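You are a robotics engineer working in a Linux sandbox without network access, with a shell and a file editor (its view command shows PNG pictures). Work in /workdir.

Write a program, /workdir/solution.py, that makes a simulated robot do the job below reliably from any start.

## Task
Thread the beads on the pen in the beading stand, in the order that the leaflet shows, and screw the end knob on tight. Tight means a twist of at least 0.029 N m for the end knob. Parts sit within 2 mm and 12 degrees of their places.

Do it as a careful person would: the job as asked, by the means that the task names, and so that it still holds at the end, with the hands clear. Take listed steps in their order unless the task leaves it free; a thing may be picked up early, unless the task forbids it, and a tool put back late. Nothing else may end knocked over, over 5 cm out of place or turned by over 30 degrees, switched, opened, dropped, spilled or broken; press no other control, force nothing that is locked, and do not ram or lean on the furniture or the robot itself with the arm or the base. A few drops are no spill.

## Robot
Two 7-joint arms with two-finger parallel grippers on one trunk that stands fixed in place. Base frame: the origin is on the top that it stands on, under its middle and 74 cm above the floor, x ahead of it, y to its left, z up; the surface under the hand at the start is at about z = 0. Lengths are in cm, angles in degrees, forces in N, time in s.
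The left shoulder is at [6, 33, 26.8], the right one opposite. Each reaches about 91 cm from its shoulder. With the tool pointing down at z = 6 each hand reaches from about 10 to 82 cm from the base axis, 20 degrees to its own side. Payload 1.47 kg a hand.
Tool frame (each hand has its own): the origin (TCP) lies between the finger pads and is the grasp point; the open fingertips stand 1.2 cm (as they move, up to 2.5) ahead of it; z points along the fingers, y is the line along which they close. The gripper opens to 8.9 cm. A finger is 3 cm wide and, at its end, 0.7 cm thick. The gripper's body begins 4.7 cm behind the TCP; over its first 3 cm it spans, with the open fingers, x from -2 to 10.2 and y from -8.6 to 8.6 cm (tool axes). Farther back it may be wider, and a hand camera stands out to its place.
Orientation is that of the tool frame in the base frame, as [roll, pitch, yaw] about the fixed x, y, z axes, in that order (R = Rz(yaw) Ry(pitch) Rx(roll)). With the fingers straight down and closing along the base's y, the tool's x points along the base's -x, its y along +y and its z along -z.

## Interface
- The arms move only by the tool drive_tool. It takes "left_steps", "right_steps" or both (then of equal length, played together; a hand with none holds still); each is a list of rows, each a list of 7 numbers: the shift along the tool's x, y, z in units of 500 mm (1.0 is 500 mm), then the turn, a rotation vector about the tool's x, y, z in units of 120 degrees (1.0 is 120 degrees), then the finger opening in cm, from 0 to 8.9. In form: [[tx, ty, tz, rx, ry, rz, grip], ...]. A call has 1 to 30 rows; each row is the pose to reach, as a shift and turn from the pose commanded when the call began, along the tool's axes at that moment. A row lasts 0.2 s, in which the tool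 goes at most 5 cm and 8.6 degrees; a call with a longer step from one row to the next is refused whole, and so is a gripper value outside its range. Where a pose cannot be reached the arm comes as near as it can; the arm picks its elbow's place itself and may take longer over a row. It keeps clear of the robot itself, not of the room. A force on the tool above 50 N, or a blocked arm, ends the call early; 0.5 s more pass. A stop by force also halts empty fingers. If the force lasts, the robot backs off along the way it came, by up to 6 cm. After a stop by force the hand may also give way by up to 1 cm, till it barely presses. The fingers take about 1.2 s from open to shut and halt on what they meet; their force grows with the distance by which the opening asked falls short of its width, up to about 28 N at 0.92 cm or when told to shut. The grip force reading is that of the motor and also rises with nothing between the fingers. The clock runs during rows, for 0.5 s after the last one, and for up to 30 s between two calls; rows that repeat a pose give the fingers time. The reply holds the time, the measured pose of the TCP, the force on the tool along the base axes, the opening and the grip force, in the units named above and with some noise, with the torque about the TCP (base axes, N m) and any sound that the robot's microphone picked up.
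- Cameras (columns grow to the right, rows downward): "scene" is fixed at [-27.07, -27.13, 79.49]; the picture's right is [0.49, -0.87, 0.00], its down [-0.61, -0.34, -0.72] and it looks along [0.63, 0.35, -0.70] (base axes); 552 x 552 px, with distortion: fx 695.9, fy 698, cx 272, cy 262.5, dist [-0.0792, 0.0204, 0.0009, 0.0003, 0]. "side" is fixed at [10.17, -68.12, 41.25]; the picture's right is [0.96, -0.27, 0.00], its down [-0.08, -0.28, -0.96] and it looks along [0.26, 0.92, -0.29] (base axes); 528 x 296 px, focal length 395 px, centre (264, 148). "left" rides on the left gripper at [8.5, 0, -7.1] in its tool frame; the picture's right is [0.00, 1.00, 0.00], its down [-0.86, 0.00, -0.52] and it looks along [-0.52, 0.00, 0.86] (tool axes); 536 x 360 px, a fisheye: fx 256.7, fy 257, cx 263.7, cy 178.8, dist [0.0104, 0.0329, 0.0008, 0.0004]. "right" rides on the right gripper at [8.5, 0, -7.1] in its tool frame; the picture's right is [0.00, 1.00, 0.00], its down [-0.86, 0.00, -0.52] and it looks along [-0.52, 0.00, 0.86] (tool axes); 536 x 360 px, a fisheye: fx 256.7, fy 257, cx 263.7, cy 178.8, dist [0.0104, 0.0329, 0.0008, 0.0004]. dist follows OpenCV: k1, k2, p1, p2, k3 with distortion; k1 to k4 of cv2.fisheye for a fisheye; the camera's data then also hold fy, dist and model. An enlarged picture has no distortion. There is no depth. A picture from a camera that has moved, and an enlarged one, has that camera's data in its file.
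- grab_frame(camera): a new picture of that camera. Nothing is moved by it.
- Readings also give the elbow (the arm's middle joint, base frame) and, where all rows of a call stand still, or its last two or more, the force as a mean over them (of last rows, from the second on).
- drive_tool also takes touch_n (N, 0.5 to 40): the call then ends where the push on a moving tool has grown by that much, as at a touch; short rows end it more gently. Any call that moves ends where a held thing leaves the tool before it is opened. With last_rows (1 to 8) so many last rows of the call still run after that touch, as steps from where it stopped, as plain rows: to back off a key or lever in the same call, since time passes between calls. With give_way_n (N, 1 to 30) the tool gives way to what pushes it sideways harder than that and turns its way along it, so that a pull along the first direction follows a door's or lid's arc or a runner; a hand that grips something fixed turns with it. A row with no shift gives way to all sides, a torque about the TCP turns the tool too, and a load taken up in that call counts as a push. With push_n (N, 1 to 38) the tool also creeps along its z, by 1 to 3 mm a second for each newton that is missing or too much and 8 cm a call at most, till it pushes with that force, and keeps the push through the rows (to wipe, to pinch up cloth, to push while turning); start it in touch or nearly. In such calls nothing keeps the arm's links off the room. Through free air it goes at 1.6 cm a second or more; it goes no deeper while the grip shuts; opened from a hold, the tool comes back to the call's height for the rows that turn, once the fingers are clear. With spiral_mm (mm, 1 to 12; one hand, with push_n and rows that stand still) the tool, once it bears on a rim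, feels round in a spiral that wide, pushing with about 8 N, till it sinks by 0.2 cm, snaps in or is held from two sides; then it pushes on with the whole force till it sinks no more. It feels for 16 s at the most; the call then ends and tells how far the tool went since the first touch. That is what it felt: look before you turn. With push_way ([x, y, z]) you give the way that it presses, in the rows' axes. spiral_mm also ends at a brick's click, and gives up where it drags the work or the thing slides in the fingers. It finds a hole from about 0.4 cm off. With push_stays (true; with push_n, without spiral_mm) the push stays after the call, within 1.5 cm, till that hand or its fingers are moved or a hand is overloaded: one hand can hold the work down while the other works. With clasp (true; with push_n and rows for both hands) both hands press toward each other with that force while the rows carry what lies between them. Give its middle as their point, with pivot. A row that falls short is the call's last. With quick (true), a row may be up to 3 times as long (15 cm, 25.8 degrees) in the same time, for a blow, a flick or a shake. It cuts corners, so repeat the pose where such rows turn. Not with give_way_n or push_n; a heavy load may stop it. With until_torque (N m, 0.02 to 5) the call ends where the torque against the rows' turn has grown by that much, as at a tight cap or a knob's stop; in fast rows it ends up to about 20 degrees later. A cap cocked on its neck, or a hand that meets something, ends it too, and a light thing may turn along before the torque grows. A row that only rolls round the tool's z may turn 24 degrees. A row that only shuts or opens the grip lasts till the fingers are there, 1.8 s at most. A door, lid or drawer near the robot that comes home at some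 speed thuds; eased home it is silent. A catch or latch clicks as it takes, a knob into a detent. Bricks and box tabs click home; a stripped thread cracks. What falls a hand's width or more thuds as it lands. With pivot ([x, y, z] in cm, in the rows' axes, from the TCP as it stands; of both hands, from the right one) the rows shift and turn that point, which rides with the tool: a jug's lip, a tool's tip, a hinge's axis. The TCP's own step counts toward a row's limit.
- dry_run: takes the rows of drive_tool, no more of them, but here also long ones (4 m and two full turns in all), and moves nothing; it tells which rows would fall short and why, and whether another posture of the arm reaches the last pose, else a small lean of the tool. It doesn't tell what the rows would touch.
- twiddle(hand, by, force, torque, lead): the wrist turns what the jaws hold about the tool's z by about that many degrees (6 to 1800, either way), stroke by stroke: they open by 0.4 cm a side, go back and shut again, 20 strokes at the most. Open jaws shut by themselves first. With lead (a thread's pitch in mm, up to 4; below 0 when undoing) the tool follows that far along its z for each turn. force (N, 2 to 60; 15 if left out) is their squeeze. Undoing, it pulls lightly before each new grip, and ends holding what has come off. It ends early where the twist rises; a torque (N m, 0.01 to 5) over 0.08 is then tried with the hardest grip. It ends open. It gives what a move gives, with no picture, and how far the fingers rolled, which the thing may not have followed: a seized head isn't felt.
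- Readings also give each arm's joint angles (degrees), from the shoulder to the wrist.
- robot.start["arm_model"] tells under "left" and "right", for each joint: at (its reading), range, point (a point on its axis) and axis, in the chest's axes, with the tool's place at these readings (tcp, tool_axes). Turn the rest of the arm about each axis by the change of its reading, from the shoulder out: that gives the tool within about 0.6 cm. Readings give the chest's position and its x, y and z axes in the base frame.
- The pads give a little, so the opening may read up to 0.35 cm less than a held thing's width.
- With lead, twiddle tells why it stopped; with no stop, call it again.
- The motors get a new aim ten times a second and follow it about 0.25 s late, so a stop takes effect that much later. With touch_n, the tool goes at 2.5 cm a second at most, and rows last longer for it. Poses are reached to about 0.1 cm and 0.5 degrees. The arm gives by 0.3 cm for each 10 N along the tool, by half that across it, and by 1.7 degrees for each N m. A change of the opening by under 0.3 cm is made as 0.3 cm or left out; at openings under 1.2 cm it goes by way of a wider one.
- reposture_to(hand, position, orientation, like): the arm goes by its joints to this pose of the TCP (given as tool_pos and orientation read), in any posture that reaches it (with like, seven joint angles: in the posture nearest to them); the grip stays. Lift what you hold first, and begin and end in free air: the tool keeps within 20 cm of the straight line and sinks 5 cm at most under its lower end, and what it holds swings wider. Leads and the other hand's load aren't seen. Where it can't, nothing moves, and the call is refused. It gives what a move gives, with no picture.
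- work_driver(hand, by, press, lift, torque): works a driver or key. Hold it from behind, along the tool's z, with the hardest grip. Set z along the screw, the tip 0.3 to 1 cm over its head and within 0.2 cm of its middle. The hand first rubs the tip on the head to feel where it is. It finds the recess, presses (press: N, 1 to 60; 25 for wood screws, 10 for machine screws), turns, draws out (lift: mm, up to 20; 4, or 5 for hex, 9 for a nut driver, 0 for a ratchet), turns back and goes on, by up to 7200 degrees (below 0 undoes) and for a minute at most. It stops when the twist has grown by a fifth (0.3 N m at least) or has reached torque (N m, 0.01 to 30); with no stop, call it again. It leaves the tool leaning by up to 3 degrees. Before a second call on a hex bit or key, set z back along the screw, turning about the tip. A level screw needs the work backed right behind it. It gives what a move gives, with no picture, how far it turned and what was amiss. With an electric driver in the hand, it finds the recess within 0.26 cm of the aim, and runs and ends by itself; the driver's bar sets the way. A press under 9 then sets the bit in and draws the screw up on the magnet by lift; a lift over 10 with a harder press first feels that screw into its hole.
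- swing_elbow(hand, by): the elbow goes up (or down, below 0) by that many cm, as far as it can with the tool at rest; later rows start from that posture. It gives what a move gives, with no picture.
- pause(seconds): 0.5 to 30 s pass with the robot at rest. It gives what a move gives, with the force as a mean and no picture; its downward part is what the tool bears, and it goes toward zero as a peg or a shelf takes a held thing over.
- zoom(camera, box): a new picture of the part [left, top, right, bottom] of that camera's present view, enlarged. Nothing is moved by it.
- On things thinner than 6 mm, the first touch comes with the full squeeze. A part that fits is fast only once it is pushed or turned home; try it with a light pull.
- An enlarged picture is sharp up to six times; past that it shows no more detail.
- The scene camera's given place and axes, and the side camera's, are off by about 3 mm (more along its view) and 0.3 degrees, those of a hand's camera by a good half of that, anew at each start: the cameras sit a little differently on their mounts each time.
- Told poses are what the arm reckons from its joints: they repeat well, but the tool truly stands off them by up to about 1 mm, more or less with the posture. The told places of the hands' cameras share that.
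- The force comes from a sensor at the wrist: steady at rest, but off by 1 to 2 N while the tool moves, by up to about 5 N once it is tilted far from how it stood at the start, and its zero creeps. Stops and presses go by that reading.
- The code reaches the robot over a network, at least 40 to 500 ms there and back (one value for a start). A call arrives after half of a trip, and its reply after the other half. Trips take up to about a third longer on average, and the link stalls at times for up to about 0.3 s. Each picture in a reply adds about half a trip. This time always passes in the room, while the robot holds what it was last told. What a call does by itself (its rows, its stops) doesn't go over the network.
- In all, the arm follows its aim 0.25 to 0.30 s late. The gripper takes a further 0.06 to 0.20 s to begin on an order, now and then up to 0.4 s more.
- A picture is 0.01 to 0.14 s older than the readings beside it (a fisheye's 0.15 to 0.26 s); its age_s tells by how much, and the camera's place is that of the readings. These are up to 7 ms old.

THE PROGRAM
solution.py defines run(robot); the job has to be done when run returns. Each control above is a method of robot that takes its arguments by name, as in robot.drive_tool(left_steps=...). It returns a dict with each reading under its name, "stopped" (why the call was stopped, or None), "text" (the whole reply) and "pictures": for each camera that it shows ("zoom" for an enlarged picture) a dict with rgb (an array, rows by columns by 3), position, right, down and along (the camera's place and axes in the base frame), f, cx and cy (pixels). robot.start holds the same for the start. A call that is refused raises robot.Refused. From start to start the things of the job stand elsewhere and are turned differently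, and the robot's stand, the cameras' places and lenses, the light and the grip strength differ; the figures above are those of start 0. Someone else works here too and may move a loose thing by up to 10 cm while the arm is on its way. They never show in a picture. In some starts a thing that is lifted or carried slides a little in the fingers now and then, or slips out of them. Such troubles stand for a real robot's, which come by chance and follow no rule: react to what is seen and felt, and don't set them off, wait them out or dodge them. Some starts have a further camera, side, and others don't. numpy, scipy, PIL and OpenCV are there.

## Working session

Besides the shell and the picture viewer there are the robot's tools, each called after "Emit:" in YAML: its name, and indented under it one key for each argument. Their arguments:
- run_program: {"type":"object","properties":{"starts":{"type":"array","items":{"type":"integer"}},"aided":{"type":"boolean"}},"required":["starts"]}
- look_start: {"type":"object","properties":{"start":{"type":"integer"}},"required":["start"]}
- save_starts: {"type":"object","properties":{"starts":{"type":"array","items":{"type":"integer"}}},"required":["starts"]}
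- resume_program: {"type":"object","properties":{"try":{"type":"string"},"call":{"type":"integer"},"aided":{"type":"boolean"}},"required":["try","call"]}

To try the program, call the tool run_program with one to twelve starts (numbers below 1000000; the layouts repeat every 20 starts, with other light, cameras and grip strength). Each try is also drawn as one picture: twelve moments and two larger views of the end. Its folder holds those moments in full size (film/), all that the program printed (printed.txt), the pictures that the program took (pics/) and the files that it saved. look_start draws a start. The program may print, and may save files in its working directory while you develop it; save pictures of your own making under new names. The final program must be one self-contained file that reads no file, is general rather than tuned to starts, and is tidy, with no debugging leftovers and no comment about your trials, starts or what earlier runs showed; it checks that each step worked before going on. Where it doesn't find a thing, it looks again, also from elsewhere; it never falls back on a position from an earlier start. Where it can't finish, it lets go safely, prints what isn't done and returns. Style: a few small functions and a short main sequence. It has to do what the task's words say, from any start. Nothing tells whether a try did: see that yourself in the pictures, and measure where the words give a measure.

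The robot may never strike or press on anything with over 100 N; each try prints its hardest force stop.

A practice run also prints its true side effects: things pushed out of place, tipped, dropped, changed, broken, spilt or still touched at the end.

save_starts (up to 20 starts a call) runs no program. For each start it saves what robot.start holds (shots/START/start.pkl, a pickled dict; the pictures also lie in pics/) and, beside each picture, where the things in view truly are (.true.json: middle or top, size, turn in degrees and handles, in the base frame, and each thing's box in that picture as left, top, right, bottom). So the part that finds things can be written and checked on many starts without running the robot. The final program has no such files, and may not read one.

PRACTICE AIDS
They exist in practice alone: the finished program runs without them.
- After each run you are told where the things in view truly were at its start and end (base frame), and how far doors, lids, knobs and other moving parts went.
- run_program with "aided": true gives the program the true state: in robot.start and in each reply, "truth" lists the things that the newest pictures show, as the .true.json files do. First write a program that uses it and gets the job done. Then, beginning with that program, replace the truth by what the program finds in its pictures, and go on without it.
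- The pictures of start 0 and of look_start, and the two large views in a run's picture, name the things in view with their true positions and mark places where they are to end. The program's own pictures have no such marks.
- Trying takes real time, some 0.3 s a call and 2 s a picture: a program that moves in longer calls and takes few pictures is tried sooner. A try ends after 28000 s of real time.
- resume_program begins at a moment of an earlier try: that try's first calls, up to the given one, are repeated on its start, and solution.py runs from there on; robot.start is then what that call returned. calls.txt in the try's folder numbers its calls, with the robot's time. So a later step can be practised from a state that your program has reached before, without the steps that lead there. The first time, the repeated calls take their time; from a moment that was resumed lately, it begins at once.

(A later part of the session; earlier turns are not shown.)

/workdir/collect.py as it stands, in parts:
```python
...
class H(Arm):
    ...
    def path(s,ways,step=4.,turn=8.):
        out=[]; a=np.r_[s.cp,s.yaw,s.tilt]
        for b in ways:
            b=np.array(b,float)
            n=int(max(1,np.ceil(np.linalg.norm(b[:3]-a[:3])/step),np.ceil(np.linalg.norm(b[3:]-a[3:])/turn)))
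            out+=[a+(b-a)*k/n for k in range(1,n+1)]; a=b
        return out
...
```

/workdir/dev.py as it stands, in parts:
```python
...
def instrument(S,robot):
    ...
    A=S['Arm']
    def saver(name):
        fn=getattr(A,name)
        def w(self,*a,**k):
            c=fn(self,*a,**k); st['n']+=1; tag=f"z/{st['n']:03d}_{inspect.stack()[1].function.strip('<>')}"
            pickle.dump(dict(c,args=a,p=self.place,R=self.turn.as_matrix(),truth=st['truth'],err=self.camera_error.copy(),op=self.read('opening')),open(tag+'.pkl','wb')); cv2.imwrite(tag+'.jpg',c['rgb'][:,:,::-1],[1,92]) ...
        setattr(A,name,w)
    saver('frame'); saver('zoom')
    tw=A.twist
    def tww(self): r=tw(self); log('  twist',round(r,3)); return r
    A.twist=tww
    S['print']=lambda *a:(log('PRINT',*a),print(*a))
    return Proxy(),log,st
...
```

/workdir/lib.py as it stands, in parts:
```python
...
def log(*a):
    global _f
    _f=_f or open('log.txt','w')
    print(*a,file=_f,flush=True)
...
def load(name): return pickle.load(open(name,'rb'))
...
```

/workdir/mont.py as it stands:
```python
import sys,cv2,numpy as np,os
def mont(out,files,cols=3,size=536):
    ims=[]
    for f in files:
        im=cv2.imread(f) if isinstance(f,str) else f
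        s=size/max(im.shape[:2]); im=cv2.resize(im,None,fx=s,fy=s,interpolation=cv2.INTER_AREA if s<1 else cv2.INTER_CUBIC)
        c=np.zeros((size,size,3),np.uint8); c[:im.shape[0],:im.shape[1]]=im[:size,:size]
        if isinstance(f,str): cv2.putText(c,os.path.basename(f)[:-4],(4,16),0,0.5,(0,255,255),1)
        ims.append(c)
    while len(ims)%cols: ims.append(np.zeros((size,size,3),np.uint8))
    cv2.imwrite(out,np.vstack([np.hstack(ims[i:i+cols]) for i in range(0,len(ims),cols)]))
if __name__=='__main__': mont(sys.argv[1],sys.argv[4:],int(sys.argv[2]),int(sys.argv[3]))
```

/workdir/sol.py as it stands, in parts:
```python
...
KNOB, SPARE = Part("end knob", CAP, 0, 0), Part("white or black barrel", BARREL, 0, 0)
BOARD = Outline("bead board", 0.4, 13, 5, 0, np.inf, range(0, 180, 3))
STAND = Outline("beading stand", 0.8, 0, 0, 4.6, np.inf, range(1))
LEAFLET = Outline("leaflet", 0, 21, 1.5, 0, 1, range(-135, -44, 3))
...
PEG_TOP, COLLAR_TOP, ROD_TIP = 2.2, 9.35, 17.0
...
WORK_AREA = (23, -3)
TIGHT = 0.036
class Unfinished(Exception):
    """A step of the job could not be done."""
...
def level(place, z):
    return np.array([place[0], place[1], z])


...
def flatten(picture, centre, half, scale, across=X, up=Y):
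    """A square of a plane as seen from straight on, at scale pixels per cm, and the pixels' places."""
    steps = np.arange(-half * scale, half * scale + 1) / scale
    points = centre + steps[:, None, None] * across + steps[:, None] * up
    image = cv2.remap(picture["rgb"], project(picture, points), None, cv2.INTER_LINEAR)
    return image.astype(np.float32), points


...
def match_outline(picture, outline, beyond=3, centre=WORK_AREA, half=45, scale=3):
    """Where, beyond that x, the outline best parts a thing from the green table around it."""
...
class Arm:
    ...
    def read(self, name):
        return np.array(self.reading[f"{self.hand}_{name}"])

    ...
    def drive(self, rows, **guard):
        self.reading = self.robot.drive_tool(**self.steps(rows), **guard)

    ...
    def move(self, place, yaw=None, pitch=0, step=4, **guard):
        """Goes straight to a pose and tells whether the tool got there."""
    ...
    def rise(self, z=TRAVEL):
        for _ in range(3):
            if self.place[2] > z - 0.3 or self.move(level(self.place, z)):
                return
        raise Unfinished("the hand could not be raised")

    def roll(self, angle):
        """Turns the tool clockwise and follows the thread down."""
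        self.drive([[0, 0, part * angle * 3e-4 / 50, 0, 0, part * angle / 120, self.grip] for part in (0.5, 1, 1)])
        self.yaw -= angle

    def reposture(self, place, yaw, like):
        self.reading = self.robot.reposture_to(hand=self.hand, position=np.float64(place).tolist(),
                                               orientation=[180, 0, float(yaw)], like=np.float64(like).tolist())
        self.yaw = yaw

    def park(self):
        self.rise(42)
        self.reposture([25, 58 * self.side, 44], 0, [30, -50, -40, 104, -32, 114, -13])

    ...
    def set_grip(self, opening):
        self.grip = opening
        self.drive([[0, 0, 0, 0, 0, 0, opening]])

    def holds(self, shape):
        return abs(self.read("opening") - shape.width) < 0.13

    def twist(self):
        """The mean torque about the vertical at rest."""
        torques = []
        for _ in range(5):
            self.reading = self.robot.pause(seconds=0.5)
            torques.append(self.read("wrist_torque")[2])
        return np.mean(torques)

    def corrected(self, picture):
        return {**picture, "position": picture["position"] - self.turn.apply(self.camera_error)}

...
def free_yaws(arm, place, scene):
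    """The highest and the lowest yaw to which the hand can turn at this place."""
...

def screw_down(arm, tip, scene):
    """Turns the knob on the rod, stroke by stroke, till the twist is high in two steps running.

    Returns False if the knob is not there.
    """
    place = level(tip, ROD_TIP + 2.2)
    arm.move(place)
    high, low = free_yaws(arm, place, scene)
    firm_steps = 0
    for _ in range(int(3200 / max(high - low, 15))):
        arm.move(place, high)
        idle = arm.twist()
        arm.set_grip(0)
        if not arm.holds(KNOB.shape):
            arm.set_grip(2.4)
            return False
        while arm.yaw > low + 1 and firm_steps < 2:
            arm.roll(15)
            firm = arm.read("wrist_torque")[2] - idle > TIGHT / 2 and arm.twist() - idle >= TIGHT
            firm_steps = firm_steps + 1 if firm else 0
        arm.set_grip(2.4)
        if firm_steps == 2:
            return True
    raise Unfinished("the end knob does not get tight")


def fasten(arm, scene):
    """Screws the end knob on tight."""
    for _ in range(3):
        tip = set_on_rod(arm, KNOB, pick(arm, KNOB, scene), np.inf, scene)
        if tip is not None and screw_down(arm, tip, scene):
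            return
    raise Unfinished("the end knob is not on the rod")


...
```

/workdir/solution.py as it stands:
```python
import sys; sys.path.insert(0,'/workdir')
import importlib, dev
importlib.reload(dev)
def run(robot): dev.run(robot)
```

View /workdir/runs/022_start77/film.png

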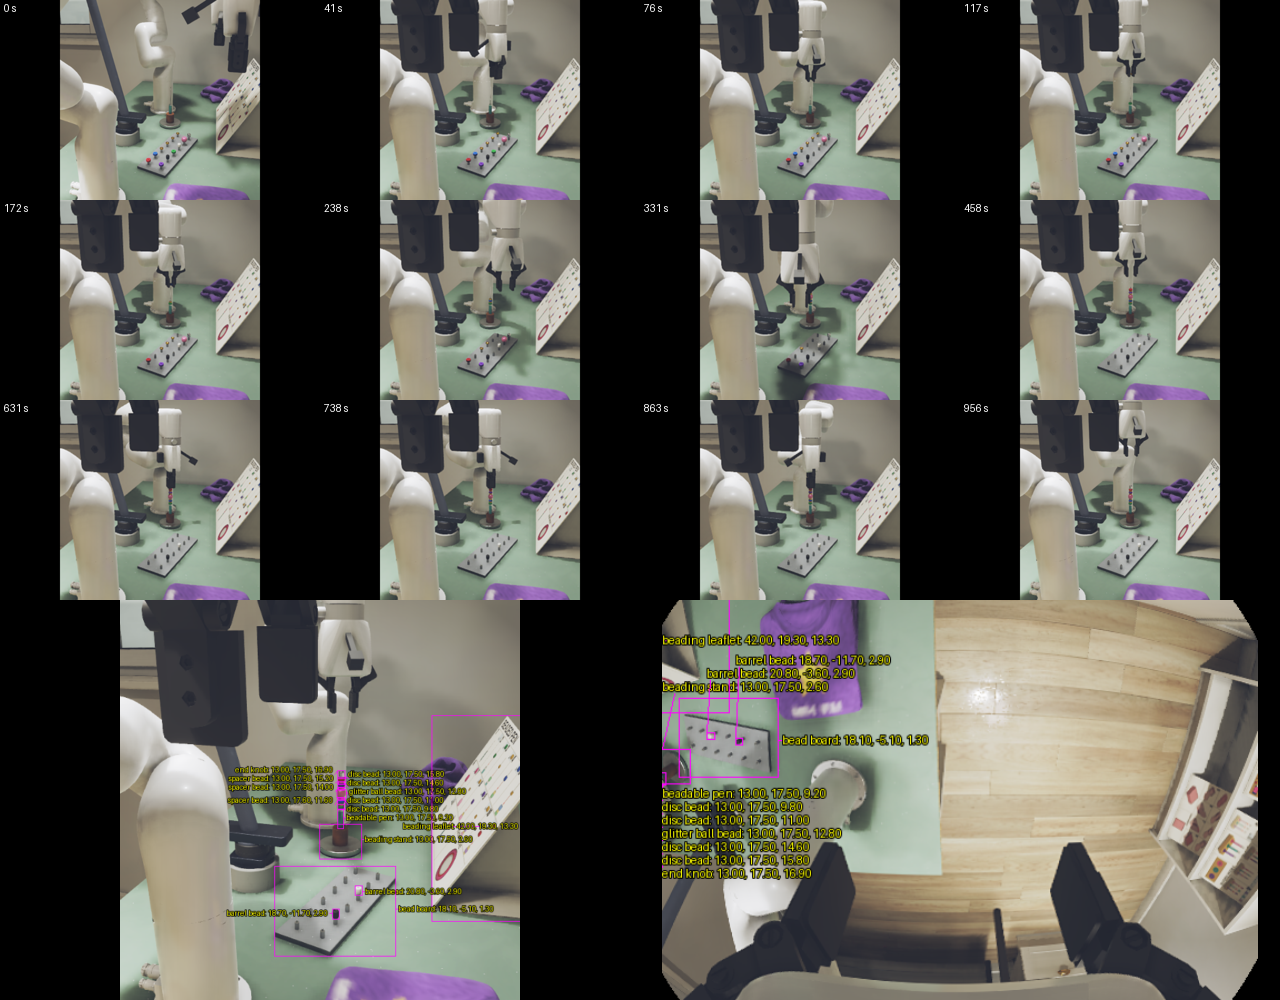

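```bash
cd /workdir && nproc; free -g | head -2; ls -l --time-style=full-iso runs/022_start77/z/*survey.pkl runs/022_start77/z/078* runs/022_start77/log.txt | awk '{print $7,$9}'; head -20 runs/022_start77/calls.txt | cut -c1-200; grep -c . runs/022_start77/calls.txt; grep "fit_shape\|inspect \|seen_on\|find_tip  " runs/022_start64/log.txt | cut -c1-130 | sed -n '1,60p'
```

```text
2
               total        used        free      shared  buff/cache   available
Mem:               3           0           3           0           0           3
08:58:31.811694526 runs/022_start77/log.txt
08:30:04.974784022 runs/022_start77/z/003_survey.pkl
08:30:29.797053576 runs/022_start77/z/009_survey.pkl
08:31:08.110960170 runs/022_start77/z/016_survey.pkl
08:31:44.503534600 runs/022_start77/z/023_survey.pkl
08:32:24.411344465 runs/022_start77/z/030_survey.pkl
08:33:02.867384151 runs/022_start77/z/037_survey.pkl
08:33:40.816853844 runs/022_start77/z/044_survey.pkl
08:34:22.621155135 runs/022_start77/z/051_survey.pkl
08:35:03.022757682 runs/022_start77/z/058_survey.pkl
08:35:41.799485408 runs/022_start77/z/065_survey.pkl
08:36:26.190444588 runs/022_start77/z/072_survey.pkl
08:37:00.876009417 runs/022_start77/z/078_set_on_rod.jpg
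08:37:00.874505326 runs/022_start77/z/078_set_on_rod.pkl
1 0.4 s grab_frame
2 0.8 s grab_frame
3 2.3 s drive_tool
4 5.7 s reposture_to
5 7.1 s drive_tool
6 8.2 s drive_tool
7 12.7 s reposture_to
8 12.9 s grab_frame
9 13.7 s dry_run
10 19.9 s drive_tool
11 20.2 s zoom
12 22.1 s drive_tool
13 22.4 s dry_run
14 26.4 s drive_tool
15 27.7 s drive_tool
16 27.9 s zoom
17 29.6 s drive_tool
18 29.9 s zoom
19 31.3 s dry_run
20 34.9 s drive_tool
608
  fit_shape ( ) ROD [18.   27.33 17.  ] (1 1 0.900) = (0.605 [18.01 27.29 16.98])
  fit_shape () ROD [18.01 27.29 16.98] (0.100 0.100 0) = (0.614 [17.99 27.3  16.98])
  fit_shape () ROD [18.01 27.29 16.98] (0.100 0.100 0) = (0.606 [18.01 27.29 16.98])
  find_tip   None 0.900 = [18.01 27.29 16.98]
  fit_shape ( ) ROD [18.   27.33 17.  ] (1 1 0.900) = (0.538 [18.21 27.51 17.03])
  fit_shape () ROD [18.21 27.51 17.03] (0.100 0.100 0) = (0.518 [18.23 27.55 17.03])
  fit_shape () ROD [18.21 27.51 17.03] (0.100 0.100 0) = (0.566 [18.21 27.51 17.03])
  find_tip   3.751 0.900 = [18.21 27.51 17.03]
    pic z/013_inspect ([18.02  1.67  2.58] 45)
  inspect  green disc [18.02  1.67  2.58] = [18.01  1.67  2.58]
  fit_shape ( ) ROD [18.   27.67 17.  ] (1 1 0) = (0.610 [18.   27.49 17.  ])
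  fit_shape () ROD [18.   27.49 17.  ] (0.100 0.100 0) = (0.624 [18.   27.49 17.  ])
  fit_shape () ROD [18.   27.49 17.  ] (0.100 0.100 0) = (0.596 [18.02 27.5  17.  ])
  find_tip   = [18.   27.49 17.  ]
  fit_shape () DISC [17.93 27.42 20.53] (0.700 0.700 0) = (0.648 [18.   27.47 20.53])
    pic z/017_seen_on_rod ([18.   27.49  9.72] 45)
  fit_shape () DISC [18.   27.49  9.72] (0.400 0.400 0.150) = (0.621 [17.94 27.46  9.67])
  seen_on_rod  green disc [18.   27.49  9.72] = True
    pic z/020_inspect ([20.21 14.91  2.45] 45)
  inspect  gold spacer [20.21 14.91  2.45] = [20.36 14.89  2.45]
  fit_shape ( ) ROD [18.   27.67 17.  ] (1 1 0) = (0.589 [18.02 27.51 17.  ])
  fit_shape () ROD [18.02 27.51 17.  ] (0.100 0.100 0) = (0.622 [17.99 27.52 17.  ])
  fit_shape () ROD [18.02 27.51 17.  ] (0.100 0.100 0) = (0.593 [18.01 27.5  17.  ])
  find_tip   = [18.02 27.51 17.  ]
  fit_shape () SPACER [18.13 27.54 20.56] (0.700 0.700 0) = (0.541 [18.19 27.57 20.56])
    pic z/024_seen_on_rod ([18.02 27.51 10.35] 45)
  fit_shape () SPACER [18.02 27.51 10.35] (0.400 0.400 0.150) = (0.616 [18.01 27.52 10.53])
  seen_on_rod  gold spacer [18.02 27.51 10.35] = True
    pic z/027_inspect ([11.95  0.3   2.58] 45)
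  inspect  blue disc [11.95  0.3   2.58] = [11.9   0.37  2.58]
  fit_shape ( ) ROD [18.   27.67 17.  ] (1 1 0) = (0.623 [18.03 27.54 17.  ])
  fit_shape () ROD [18.03 27.54 17.  ] (0.100 0.100 0) = (0.631 [18.   27.54 17.  ])
  fit_shape () ROD [18.03 27.54 17.  ] (0.100 0.100 0) = (0.618 [18.03 27.54 17.  ])
  find_tip   = [18.03 27.54 17.  ]
  fit_shape () DISC [18.09 27.44 20.55] (0.700 0.700 0) = (0.569 [18.01 27.49 20.55])
    pic z/031_seen_on_rod ([18.03 27.54 10.97] 45)
  fit_shape () DISC [18.03 27.54 10.97] (0.400 0.400 0.150) = (0.642 [17.96 27.49 11.05])
  seen_on_rod  blue disc [18.03 27.54 10.97] = True
    pic z/034_inspect ([18.12 11.22  2.45] 45)
  inspect  gold spacer [18.12 11.22  2.45] = [18.22 11.25  2.45]
  fit_shape ( ) ROD [18.   27.67 17.  ] (1 1 0) = (0.607 [18.04 27.5  17.  ])
  fit_shape () ROD [18.04 27.5  17.  ] (0.100 0.100 0) = (0.632 [17.99 27.52 17.  ])
  fit_shape () ROD [18.04 27.5  17.  ] (0.100 0.100 0) = (0.620 [18.04 27.5  17.  ])
  find_tip   = [18.04 27.5  17.  ]
  fit_shape () SPACER [18.01 27.43 20.4 ] (0.700 0.700 0) = (0.657 [17.97 27.48 20.4 ])
    pic z/038_seen_on_rod ([18.04 27.5  11.6 ] 45)
  fit_shape () SPACER [18.04 27.5  11.6 ] (0.400 0.400 0.150) = (0.675 [18.09 27.55 11.8 ])
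  seen_on_rod  gold spacer [18.04 27.5  11.6 ] = True
    pic z/041_inspect ([22.22  8.91  3.09] 45)
  inspect  pink ball [22.22  8.91  3.09] = [22.22  8.92  3.09]
  fit_shape ( ) ROD [18.   27.67 17.  ] (1 1 0) = (0.609 [18.   27.52 17.  ])
  fit_shape () ROD [18.   27.52 17.  ] (0.100 0.100 0) = (0.632 [17.98 27.52 17.  ])
  fit_shape () ROD [18.   27.52 17.  ] (0.100 0.100 0) = (0.592 [18.01 27.52 17.  ])
  find_tip   = [18.   27.52 17.  ]
  fit_shape () BALL [17.99 27.53 21.11] (0.700 0.700 0) = (0.641 [18.03 27.51 21.11])
    pic z/045_seen_on_rod ([18.   27.52 12.74] 45)
  fit_shape () BALL [18.   27.52 12.74] (0.400 0.400 0.150) = (0.638 [17.86 27.45 12.51])
  seen_on_rod  pink ball [18.   27.52 12.74] = True
    pic z/048_inspect ([15.98  7.57  2.45] 45)
  inspect  gold spacer [15.98  7.57  2.45] = [16.16  7.63  2.45]
```

```bash
cd /workdir && python - <<'E'
s=open('sol.py').read()
def rep(a,b):
    global s
    assert s.count(a)==1,(s.count(a),a); s=s.replace(a,b)
i=s.index('    def roll('); j=s.index('    def reposture(')
s=s[:i]+'''    def roll(self, angle):
        """Turns the tool clockwise on the spot, and returns the torque about the vertical once it rests."""
        turns = np.linspace(0, angle, int(abs(angle) / 16) + 2)[1:]
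        self.drive([[0, 0, 0, 0, 0, turn / 120, self.grip] for turn in [*turns, angle]])
        self.yaw -= angle
        return self.read("wrist_torque")[2]

'''+s[j:]
i=s.index('    def twist('); j=s.index('    def corrected(')
s=s[:i]+s[j:]
i=s.index('def screw_down'); j=s.index('def fasten(')
s=s[:i]+'''def screw_down(arm, tip, scene):
    """Turns the knob on the rod, stroke by stroke, till the twist is high in two steps running.

    Returns False if the knob is not there.
    """
    place = level(tip, ROD_TIP + 2.2)
    arm.move(place)
    high, low = free_yaws(arm, place, scene)
    arm.move(place, high)
    twists = [0]
    for _ in range(int(3200 / max(high - low, 15))):
        idle = np.mean([arm.roll(arm.yaw - high), arm.roll(0)])
        arm.set_grip(0)
        gripped = arm.holds(KNOB.shape)
        while gripped and arm.yaw > low + 1 and min(twists[-2:]) < TIGHT:
            twists.append(arm.roll(min(arm.yaw - low, 30 if twists[-1] < TIGHT / 2 else 15)) - idle)
        arm.set_grip(2.4)
        if not gripped or min(twists[-2:]) >= TIGHT:
            return gripped
    raise Unfinished("the end knob does not get tight")


'''+s[j:]
open('sol.py','w').write(s)
d=open('dev.py').read()
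i=d.index("    tw=A.twist"); j=d.index("    S['print']")
d=d[:i]+d[j:]
open('dev.py','w').write(d)
E
python -c "import sol"; cp solution.py shim.py; cp sol.py solution.py
```

```text
(no output)
```

Emit:
run_program:
  starts: [101,112]

```text
start 101: the program ran to its end; ended at 693 s after 481 calls; force stops 0; side effects: none; picture: runs/023_start101/film.png
truly, at the start (base frame, cm): beadable pen middle [18.0, 22.5, 9.2], turned -90.0 degrees; disc bead middle [15.8, -1.3, 2.6], turned 76.0 degrees; spacer bead middle [14.4, 12.0, 2.5], turned 76.0 degrees; disc bead middle [10.3, -4.3, 2.6], turned 76.0 degrees; spacer bead middle [13.4, 8.0, 2.5], turned 76.0 degrees; glitter ball bead middle [17.8, 6.9, 3.1], turned 76.0 degrees; spacer bead middle [12.3, 3.9, 2.5], turned 76.0 degrees; disc bead middle [13.8, -9.5, 2.6], turned 76.0 degrees; spacer bead middle [11.3, -0.2, 2.5], turned 76.0 degrees; disc bead middle [9.3, -8.3, 2.6], turned 76.0 degrees; end knob middle [18.8, 10.9, 2.9], turned 76.0 degrees; beading leaflet middle [42.7, 11.2, 13.3], turned -69.0 degrees; folded purple t-shirt middle [38.0, -28.0, 3.1], turned -89.0 degrees; folded purple t-shirt middle [39.0, -27.6, 1.0], turned -91.0 degrees; beading stand middle [18.0, 22.5, 2.6], turned -90.0 degrees; barrel bead middle [16.8, 2.8, 2.9], turned 76.0 degrees
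truly, at the end (base frame, cm): beadable pen middle [18.0, 22.5, 9.2], turned -96.0 degrees; disc bead middle [18.0, 22.5, 9.8], turned 32.0 degrees; spacer bead middle [18.0, 22.5, 10.4], turned 54.0 degrees; disc bead middle [18.0, 22.5, 11.0], turned 44.0 degrees; spacer bead middle [18.0, 22.5, 11.6], turned 18.0 degrees; glitter ball bead middle [18.0, 22.5, 12.8], turned 6.0 degrees; spacer bead middle [18.0, 22.5, 14.0], turned -6.0 degrees; disc bead middle [18.0, 22.5, 14.6], turned 54.0 degrees; spacer bead middle [18.0, 22.5, 15.2], turned 12.0 degrees; disc bead middle [18.0, 22.5, 15.8], turned 57.0 degrees; end knob middle [18.0, 22.5, 16.9], turned -40.0 degrees; beading stand middle [18.0, 22.5, 2.6], turned -90.0 degrees; barrel bead middle [16.8, 2.8, 2.9], turned 76.0 degrees; beading leaflet middle [42.7, 11.2, 13.3], turned -69.0 degrees; bead board middle [14.1, 1.3, 1.3], turned -104.0 degrees; barrel bead middle [14.8, -5.4, 2.9], turned 76.0 degrees
The beads are threaded and the end knob is tight.

start 112: the program ran to its end; ended at 39 s after 26 calls; force stops 0; side effects: none; picture: runs/023_start112/film.png
truly, at the start (base frame, cm): beadable pen middle [23.0, 7.5, 9.2], turned -90.0 degrees; disc bead middle [25.1, -17.8, 2.6], turned 80.0 degrees; spacer bead middle [22.9, -4.5, 2.5], turned 80.0 degrees; disc bead middle [19.9, -21.1, 2.6], turned 80.0 degrees; spacer bead middle [22.1, -8.7, 2.5], turned 80.0 degrees; glitter ball bead middle [26.7, -9.5, 3.1], turned 80.0 degrees; spacer bead middle [21.4, -12.8, 2.5], turned 80.0 degrees; disc bead middle [23.6, -26.0, 2.6], turned 80.0 degrees; spacer bead middle [20.6, -16.9, 2.5], turned 80.0 degrees; disc bead middle [19.1, -25.2, 2.6], turned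 80.0 degrees; end knob middle [27.4, -5.4, 2.9], turned 80.0 degrees; beading leaflet middle [47.4, -6.3, 13.3], turned -95.0 degrees; folded purple t-shirt middle [43.0, -43.0, 3.1], turned -89.0 degrees; folded purple t-shirt middle [44.0, -42.6, 1.0], turned -91.0 degrees; barrel bead middle [25.9, -13.6, 2.9], turned 80.0 degrees; barrel bead middle [24.4, -21.9, 2.9], turned 80.0 degrees
truly, at the end (base frame, cm): beadable pen middle [23.0, 7.5, 9.2], turned -90.0 degrees; disc bead middle [25.1, -17.8, 2.6], turned 80.0 degrees; spacer bead middle [22.9, -4.5, 2.5], turned 80.0 degrees; disc bead middle [19.9, -21.1, 2.6], turned 80.0 degrees; spacer bead middle [22.1, -8.7, 2.5], turned 80.0 degrees; glitter ball bead middle [26.7, -9.5, 3.1], turned 80.0 degrees; spacer bead middle [21.4, -12.8, 2.5], turned 80.0 degrees; disc bead middle [23.6, -26.0, 2.6], turned 80.0 degrees; spacer bead middle [20.6, -16.9, 2.5], turned 80.0 degrees; disc bead middle [19.1, -25.2, 2.6], turned 80.0 degrees; end knob middle [27.4, -5.4, 2.9], turned 80.0 degrees; beading leaflet middle [47.4, -6.3, 13.3], turned -95.0 degrees; barrel bead middle [25.9, -13.6, 2.9], turned 80.0 degrees; barrel bead middle [24.4, -21.9, 2.9], turned 80.0 degrees; bead board middle [23.3, -15.3, 1.3], turned -100.0 degrees; beading stand middle [23.0, 7.5, 2.6], turned -90.0 degrees
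Stopped: the leaflet could not be read. Not done: green disc, blue disc, purple disc, red disc, pink ball, gold spacer, gold spacer, gold spacer, gold spacer, end knob.
```

```bash
cd /workdir; cat runs/023_start112/calls.txt | tr '\n' ';'; ls runs/023_start112/pics; python mont.py v/a.png 3 536 $(ls runs/023_start112/pics/*.png | tail -6)
```

```text
1 0.1 s grab_frame;2 0.1 s grab_frame;3 1.6 s drive_tool;4 5.7 s reposture_to;5 7.1 s drive_tool;6 8.7 s drive_tool;7 13.0 s reposture_to;8 13.0 s grab_frame;9 13.5 s dry_run;10 15.5 s drive_tool;11 17.0 s reposture_to;12 17.0 s grab_frame;13 17.4 s dry_run;14 23.1 s drive_tool;15 23.1 s zoom;16 25.2 s drive_tool;17 29.6 s reposture_to;18 29.7 s grab_frame;19 30.1 s dry_run;20 31.7 s drive_tool;21 33.0 s reposture_to;22 33.1 s grab_frame;23 33.5 s dry_run;24 35.3 s drive_tool;25 37.3 s drive_tool;26 38.5 s drive_tool;000_left.json
000_left.png
000_right.json
000_right.png
000_scene.json
000_scene.png
000_side.json
000_side.png
001_left.json
001_left.png
002_right.json
002_right.png
010_left.json
010_left.png
014_left.json
014_left.png
018_zoom.json
018_zoom.png
022_left.json
022_left.png
026_left.json
026_left.png
```

View /workdir/v/a.png

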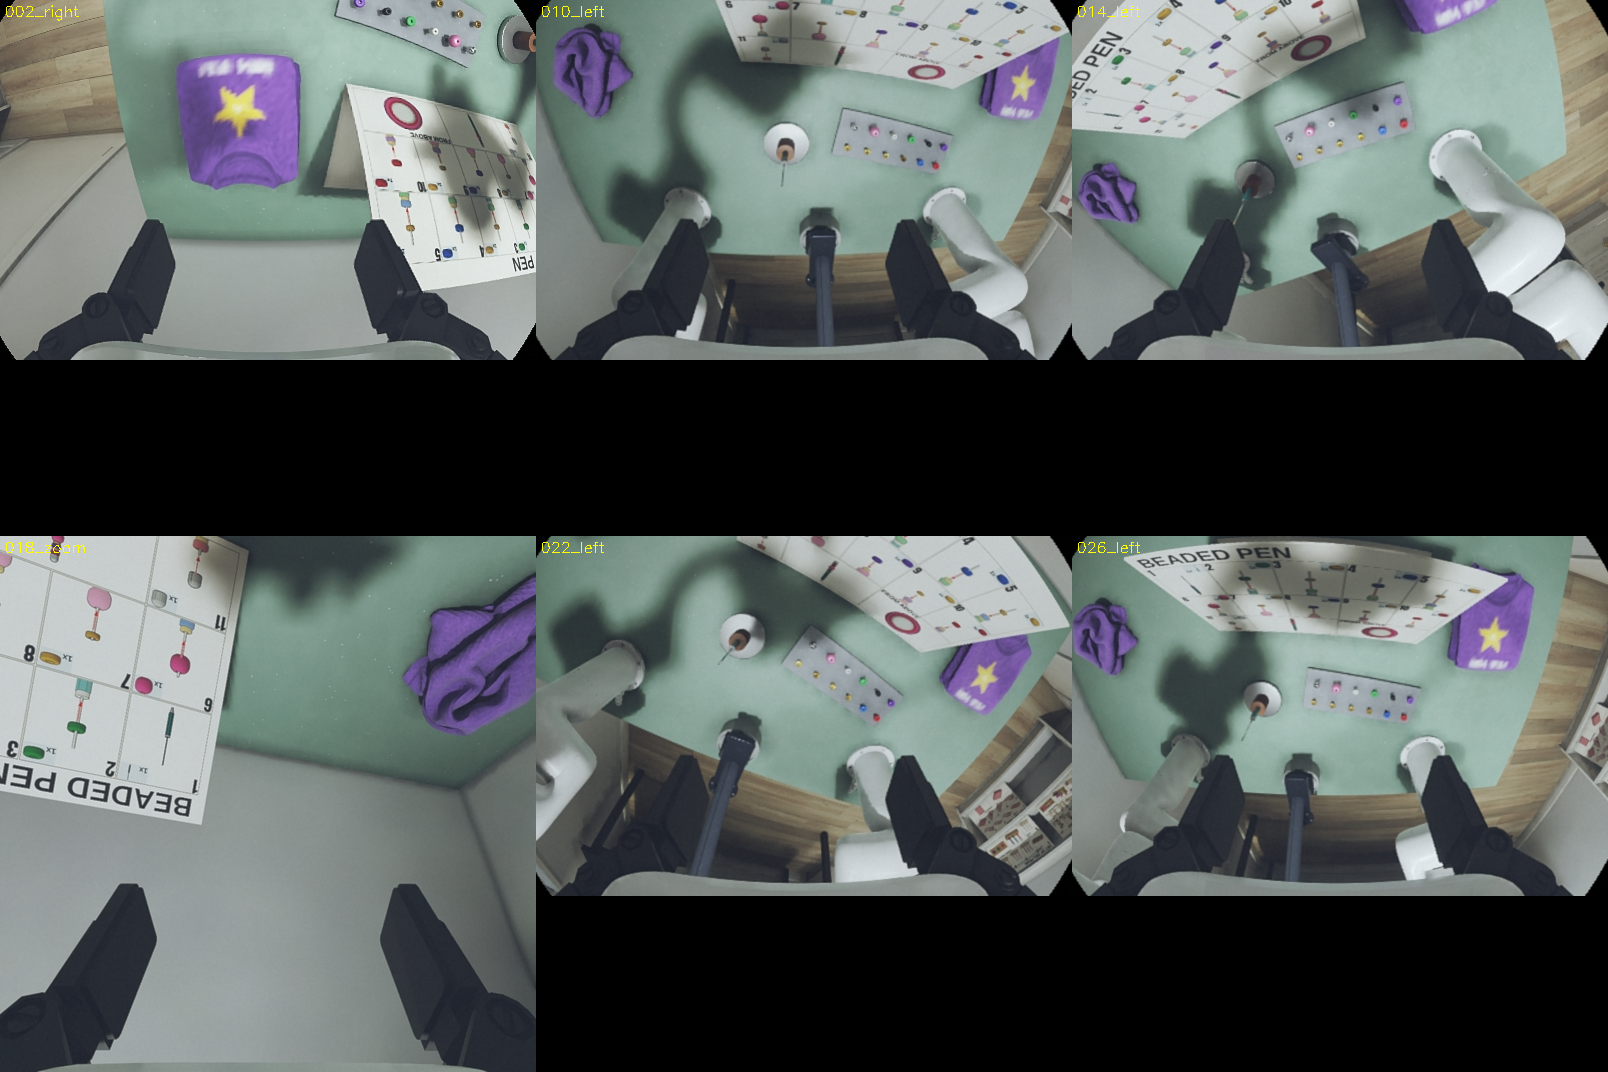

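```bash
cd /workdir && cat > t9.py <<'E'
import json,glob,sys,cv2
from sol import *
np.set_printoptions(suppress=True,precision=2,linewidth=220)
def pic(f):
    c=json.load(open(f[:-4]+'.json')); c['rgb']=cv2.imread(f)[:,:,::-1].copy(); return c
if __name__=='__main__':
  for f in sys.argv[1:]:
    c=pic(f); b=match_outline(c,BOARD); print(f,c['position'],b,match_outline(c,STAND),match_outline(c,LEAFLET,b.place[0]+5),sep='\n  ')
E
python t9.py runs/023_start112/pics/0{10,14,22,26}_left.png; cat runs/023_start112/pics/010_left.json
cat > solution.py <<'E'
import sys; sys.path.insert(0,'/workdir')
import importlib, dev
importlib.reload(dev)
def main(S,robot,log,st):
    arm, right = S['Arm'](robot, "left"), S['Arm'](robot, "right")
    scene={}
    right.park(); arm.rise(42)
    print([b.name[:3] for b in S['read_leaflet'](arm, scene)])
def run(robot): dev.run(robot,main)
E
cp solution.py shim_leaf.py
```

```text
runs/023_start112/pics/010_left.png
  [43.52, 4.93, 48.03]
  Sighting(score=np.float32(0.69899267), yaw=81, place=array([ 23.33, -15.33,   0.4 ]))
  Sighting(score=np.float32(0.7347837), yaw=0, place=array([23.  ,  7.67,  0.8 ]))
  Sighting(score=np.float32(0.48444182), yaw=-93, place=array([38.67, -9.33,  0.  ]))
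runs/023_start112/pics/014_left.png
  [38.72, -21.69, 47.04]
  Sighting(score=np.float32(0.7023482), yaw=81, place=array([ 23.33, -15.33,   0.4 ]))
  Sighting(score=np.float32(0.62331533), yaw=0, place=array([23.  ,  7.33,  0.8 ]))
  Sighting(score=np.float32(0.6454084), yaw=-129, place=array([52.33, 28.67,  0.  ]))
runs/023_start112/pics/022_left.png
  [38.1, 2.21, 49.05]
  Sighting(score=np.float32(0.6786792), yaw=81, place=array([ 23.33, -15.33,   0.4 ]))
  Sighting(score=np.float32(0.67764765), yaw=0, place=array([23.33,  7.67,  0.8 ]))
  Sighting(score=np.float32(0.42601198), yaw=-93, place=array([39.  , -8.67,  0.  ]))
runs/023_start112/pics/026_left.png
  [49.86, -9.39, 52.0]
  Sighting(score=np.float32(0.6852855), yaw=81, place=array([ 23.33, -15.  ,   0.4 ]))
  Sighting(score=np.float32(0.6277861), yaw=0, place=array([23.33,  7.67,  0.8 ]))
  Sighting(score=np.float32(0.6086529), yaw=-96, place=array([39.33, -7.  ,  0.  ]))
{"position": [43.52, 4.93, 48.03], "right": [-0.0049, -1.0, 0.0032], "down": [-0.8559, 0.0058, 0.5172], "along": [-0.5172, -0.0002, -0.8559], "f": 256.7, "cx": 263.7, "cy": 178.8, "fy": 257.0, "dist": [0.0104, 0.0329, 0.0008, 0.0004], "model": "fisheye", "age_s": 0.23}
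```

Emit:
run_program:
  starts: [112]
  aided: true

```text
start 112: the program ran to its end; ended at 34 s after 23 calls; force stops 0; side effects: none; picture: runs/024_start112/film.png
truly, at the start (base frame, cm): beadable pen middle [23.0, 7.5, 9.2], turned -90.0 degrees; disc bead middle [25.1, -17.8, 2.6], turned 80.0 degrees; spacer bead middle [22.9, -4.5, 2.5], turned 80.0 degrees; disc bead middle [19.9, -21.1, 2.6], turned 80.0 degrees; spacer bead middle [22.1, -8.7, 2.5], turned 80.0 degrees; glitter ball bead middle [26.7, -9.5, 3.1], turned 80.0 degrees; spacer bead middle [21.4, -12.8, 2.5], turned 80.0 degrees; disc bead middle [23.6, -26.0, 2.6], turned 80.0 degrees; spacer bead middle [20.6, -16.9, 2.5], turned 80.0 degrees; disc bead middle [19.1, -25.2, 2.6], turned 80.0 degrees; end knob middle [27.4, -5.4, 2.9], turned 80.0 degrees; beading leaflet middle [47.4, -6.3, 13.3], turned -95.0 degrees; folded purple t-shirt middle [43.0, -43.0, 3.1], turned -89.0 degrees; folded purple t-shirt middle [44.0, -42.6, 1.0], turned -91.0 degrees; barrel bead middle [25.9, -13.6, 2.9], turned 80.0 degrees; barrel bead middle [24.4, -21.9, 2.9], turned 80.0 degrees
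truly, at the end (base frame, cm): beadable pen middle [23.0, 7.5, 9.2], turned -90.0 degrees; disc bead middle [25.1, -17.8, 2.6], turned 80.0 degrees; spacer bead middle [22.9, -4.5, 2.5], turned 80.0 degrees; disc bead middle [19.9, -21.1, 2.6], turned 80.0 degrees; spacer bead middle [22.1, -8.7, 2.5], turned 80.0 degrees; glitter ball bead middle [26.7, -9.5, 3.1], turned 80.0 degrees; spacer bead middle [21.4, -12.8, 2.5], turned 80.0 degrees; disc bead middle [23.6, -26.0, 2.6], turned 80.0 degrees; spacer bead middle [20.6, -16.9, 2.5], turned 80.0 degrees; disc bead middle [19.1, -25.2, 2.6], turned 80.0 degrees; end knob middle [27.4, -5.4, 2.9], turned 80.0 degrees; beading leaflet middle [47.4, -6.3, 13.3], turned -95.0 degrees
EXC ~~~~~~~~~~~~~~~^^^^^^^^^^^^
  File "solution.py", line 8, in main
    print([b.name[:3] for b in S['read_leaflet'](arm, scene)])
                               ~~~~~~~~~~~~~~~~~^^^^^^^^^^^^
  File "/workdir/dev.py", line 39, in w
    r=fn(*a,**k);
  File "/workdir/sol.py", line 341, in read_leaflet
    raise Unfinished("the leaflet could not be read")
sol.Unfinished: the leaflet could not be read
```

```bash
cd /workdir && cut -c1-220 runs/024_start112/log.txt
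```

```text
    pic z/001___init__ ()
    pic z/002___init__ ()
    #3 drive r t1.8 [37.94, -39.2, 42.01] [-180.0, -0.1, -180.0] F [-0.2, -0.2, -0.1] Tz 0.0 op 8.88 j [-48 -30  25 110  12  98 155]  
    #4 repos r t5.9 [24.99, -58.01, 44.02] [-179.9, 0.1, 0.1] F [-0.2, -0.2, 0.0] Tz 0.0 op 8.88 j [ 27 -48 -40 104 -31 113 -15]  
    #5 drive l t7.3 [38.61, -6.48, 41.98] [-179.9, 0.0, -180.0] F [-0.1, 0.2, 0.1] Tz 0.0 op 8.88 j [  40   11   13   72   -2   97 -128]  
read_leaflet>  
    #6 drive l t8.9 [35.07, 5.09, 41.01] [180.0, 0.0, -179.9] F [-0.1, 0.4, 0.3] Tz 0.0 op 8.88 j [  34  -13    8  100    2   92 -138]  
    #7 repos l t13.2 [35.02, 5.05, 40.95] [179.9, 0.1, 0.1] F [-0.4, 0.0, -0.4] Tz 0.01 op 8.88 j [ 28 -13  13 100   3  92  41]  
    pic z/003_survey ()
  match_outline  bead board 3 = (0.704 81 [ 23.33 -15.33   0.4 ])
  match_outline  beading stand 3 = (0.728 0 [23.    7.67  0.8 ])
  match_outline  leaflet 28.333 = (0.484 -93 [39.   -9.33  0.  ])
      dry left hand would fall short: row 3 (row 3: the arm is stretched; short by 8.1 cm and 44.0 degrees; no clear posture reaches the last pose from here; it does with
    #10 drive l t15.8 [31.2, -17.39, 39.97] [-180.0, -0.1, -0.1] F [-0.2, 0.2, -0.3] Tz 0.01 op 8.88 j [ 46  24  27  59 -11  99  69]  
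    #11 repos l t17.2 [31.36, -17.29, 40.02] [179.8, 0.1, -29.8] F [-0.2, 0.4, -0.2] Tz 0.01 op 8.88 j [62 22  1 59  0 99 34]  
    pic z/004_survey ()
  match_outline  bead board 3 = (0.712 81 [ 23.33 -15.33   0.4 ])
  match_outline  beading stand 3 = (0.628 0 [23.    7.33  0.8 ])
  match_outline  leaflet 28.333 = (0.644 -129 [52.   28.33  0.  ])
    #14 drive l t23.4 [35.9, 16.4, 41.06] [-180.0, 30.2, -165.4] F [-0.3, 0.1, -0.3] Tz 0.0 op 8.88 j [  57  -40   -6  129  -32   80 -111]  
    pic z/005_read_leaflet ([58.99 22.67 20.  ] 165)
  icons [  77.   33. -156.   43.  -54.  -24.  110.  -26.  -27.] [0.   0.01 0.03 0.01 0.01 0.12 0.03 0.5  0.21]
    #16 drive l t25.5 [30.36, -1.43, 41.98] [179.8, -0.1, -164.9] F [-0.1, 0.0, 0.2] Tz 0.01 op 8.88 j [  62   -8   -7   94   -1   94 -109]  
    #17 repos l t29.9 [30.29, -1.33, 41.98] [180.0, -0.1, 25.1] F [-0.3, 0.7, -0.1] Tz 0.0 op 8.88 j [40 -9 13 95  2 94 78]  
    pic z/006_survey ()
  match_outline  bead board 3 = (0.688 81 [ 23.33 -15.33   0.4 ])
  match_outline  beading stand 3 = (0.680 0 [23.33  7.67  0.8 ])
  match_outline  leaflet 28.333 = (0.437 -93 [39.   -8.33  0.  ])
      dry left hand would fall short: row 2, 3 (row 2: the arm is stretched; short by 4.8 cm and 31.0 degrees; no clear posture reaches the last pose from here; it does w
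    #20 drive l t32.2 [41.39, -9.37, 45.02] [180.0, 0.1, 25.1] F [-0.5, 0.1, 0.1] Tz -0.01 op 8.88 j [ 44  28  14  41  -7 111  78]  
    #21 repos l t33.6 [41.3, -9.33, 45.05] [-179.9, 0.2, 0.1] F [-0.3, 0.0, 0.0] Tz 0.0 op 8.88 j [ 49  28   2  41  -1 111  51]  
    pic z/007_survey ()
  match_outline  bead board 3 = (0.688 81 [ 23.33 -15.     0.4 ])
  match_outline  beading stand 3 = (0.634 0 [23.33  7.67  0.8 ])
  match_outline  leaflet 28.333 = (0.608 -96 [39.33 -7.    0.  ])
      dry left hand would fall short: row 1, 2, 3 (row 1: the arm is stretched; short by 5.5 cm and 33.0 degrees; no clear posture reaches the last pose from here)
EXC Traceback (most recent call last):
  File "/workdir/dev.py", line 65, in run
    try: (main or (lambda S,p,log,st:S['run'](p)))(S,p,log,st)
         ~~~~~~~~~~~~~~~~~~~~~~~~~~~~~~~~~~~~~~~~~^^^^^^^^^^^^
  File "solution.py", line 8, in main
    print([b.name[:3] for b in S['read_leaflet'](arm, scene)])
                               ~~~~~~~~~~~~~~~~~^^^^^^^^^^^^
  File "/workdir/dev.py", line 39, in w
    r=fn(*a,**k);
  File "/workdir/sol.py", line 341, in read_leaflet
    raise Unfinished("the leaflet could not be read")
sol.Unfinished: the leaflet could not be read

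END calls 23 pics 7 real 54
```

```bash
cd /workdir && ls runs/*/z/*survey.pkl | wc -l; ls runs/016*/ | head -20; cat t3.py | head -60; cat > t10.py <<'E'
from lib import load
import glob,sys,cv2
from sol import *
from mont import mont
ims=[]
for f in sys.argv[1:]:
    c=load(f)
    image, points = flatten(c, level(WORK_AREA, 0), 45, 3)
    seen = image.any(2) & (points[..., 0] > 28)
    green = cv2.GaussianBlur(np.log(image + 8) @ np.float32([-0.5, 1, -0.5]), (0, 0), 0.7)
    print(np.percentile(green[seen], 70))
    green -= np.percentile(green[seen], 70)
    table = np.float32(np.interp(green, [-0.36, -0.24, -0.11, -0.03], [0, -0.5, -0.5, 0.5]) * seen)
    g=lambda a:cv2.cvtColor(np.clip(a,0,255).astype(np.uint8)[::-1,::-1].copy(),cv2.COLOR_GRAY2BGR)
    ims+=[image[::-1,::-1,::-1].astype(np.uint8).copy(),g(180+green*600),g(table*255+128)]
mont('v/a.png',ims,6,270)
E
python t10.py runs/024_start112/z/*survey.pkl runs/020_start52/z/003_survey.pkl runs/020_start42/z/003_survey.pkl runs/022_start77/z/003_survey.pkl runs/022_start64/z/003_survey.pkl
```

```text
113
runs/016_start21/:
calls.txt
film
film.png
log.txt
pics
printed.txt
solution.py
z

runs/016_start22/:
calls.txt
film
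film.png
log.txt
pics
printed.txt
solution.py
z

from lib import load
import glob,time,re
from sol import *
np.set_printoptions(suppress=True,precision=2,linewidth=220)
d='runs/014_start24/z'
g=lambda t:load(sorted(glob.glob(f'{d}/*_{t}.pkl'))[0])
c=g('survey'); bz=g('boardz'); b=match_outline(c,BOARD); print(b)
for peg in peg_places(b):
    s,P=fit_shape([bz],DISC,level(peg,2.6),(.9,.9,0))
    spot, around = (np.median(flatten(bz, P, half, 12)[0], (0, 1)) for half in (0.5, 2))
    print(peg,P,round(s,2),spot,around)
print([(t['name'],t['centre']) for t in g('board')['truth'] if 'bead' in t['name']])
0.10860071
0.1117211
0.09951889
0.10635727
0.08296923
0.1269932
0.11728177
0.10249248
```

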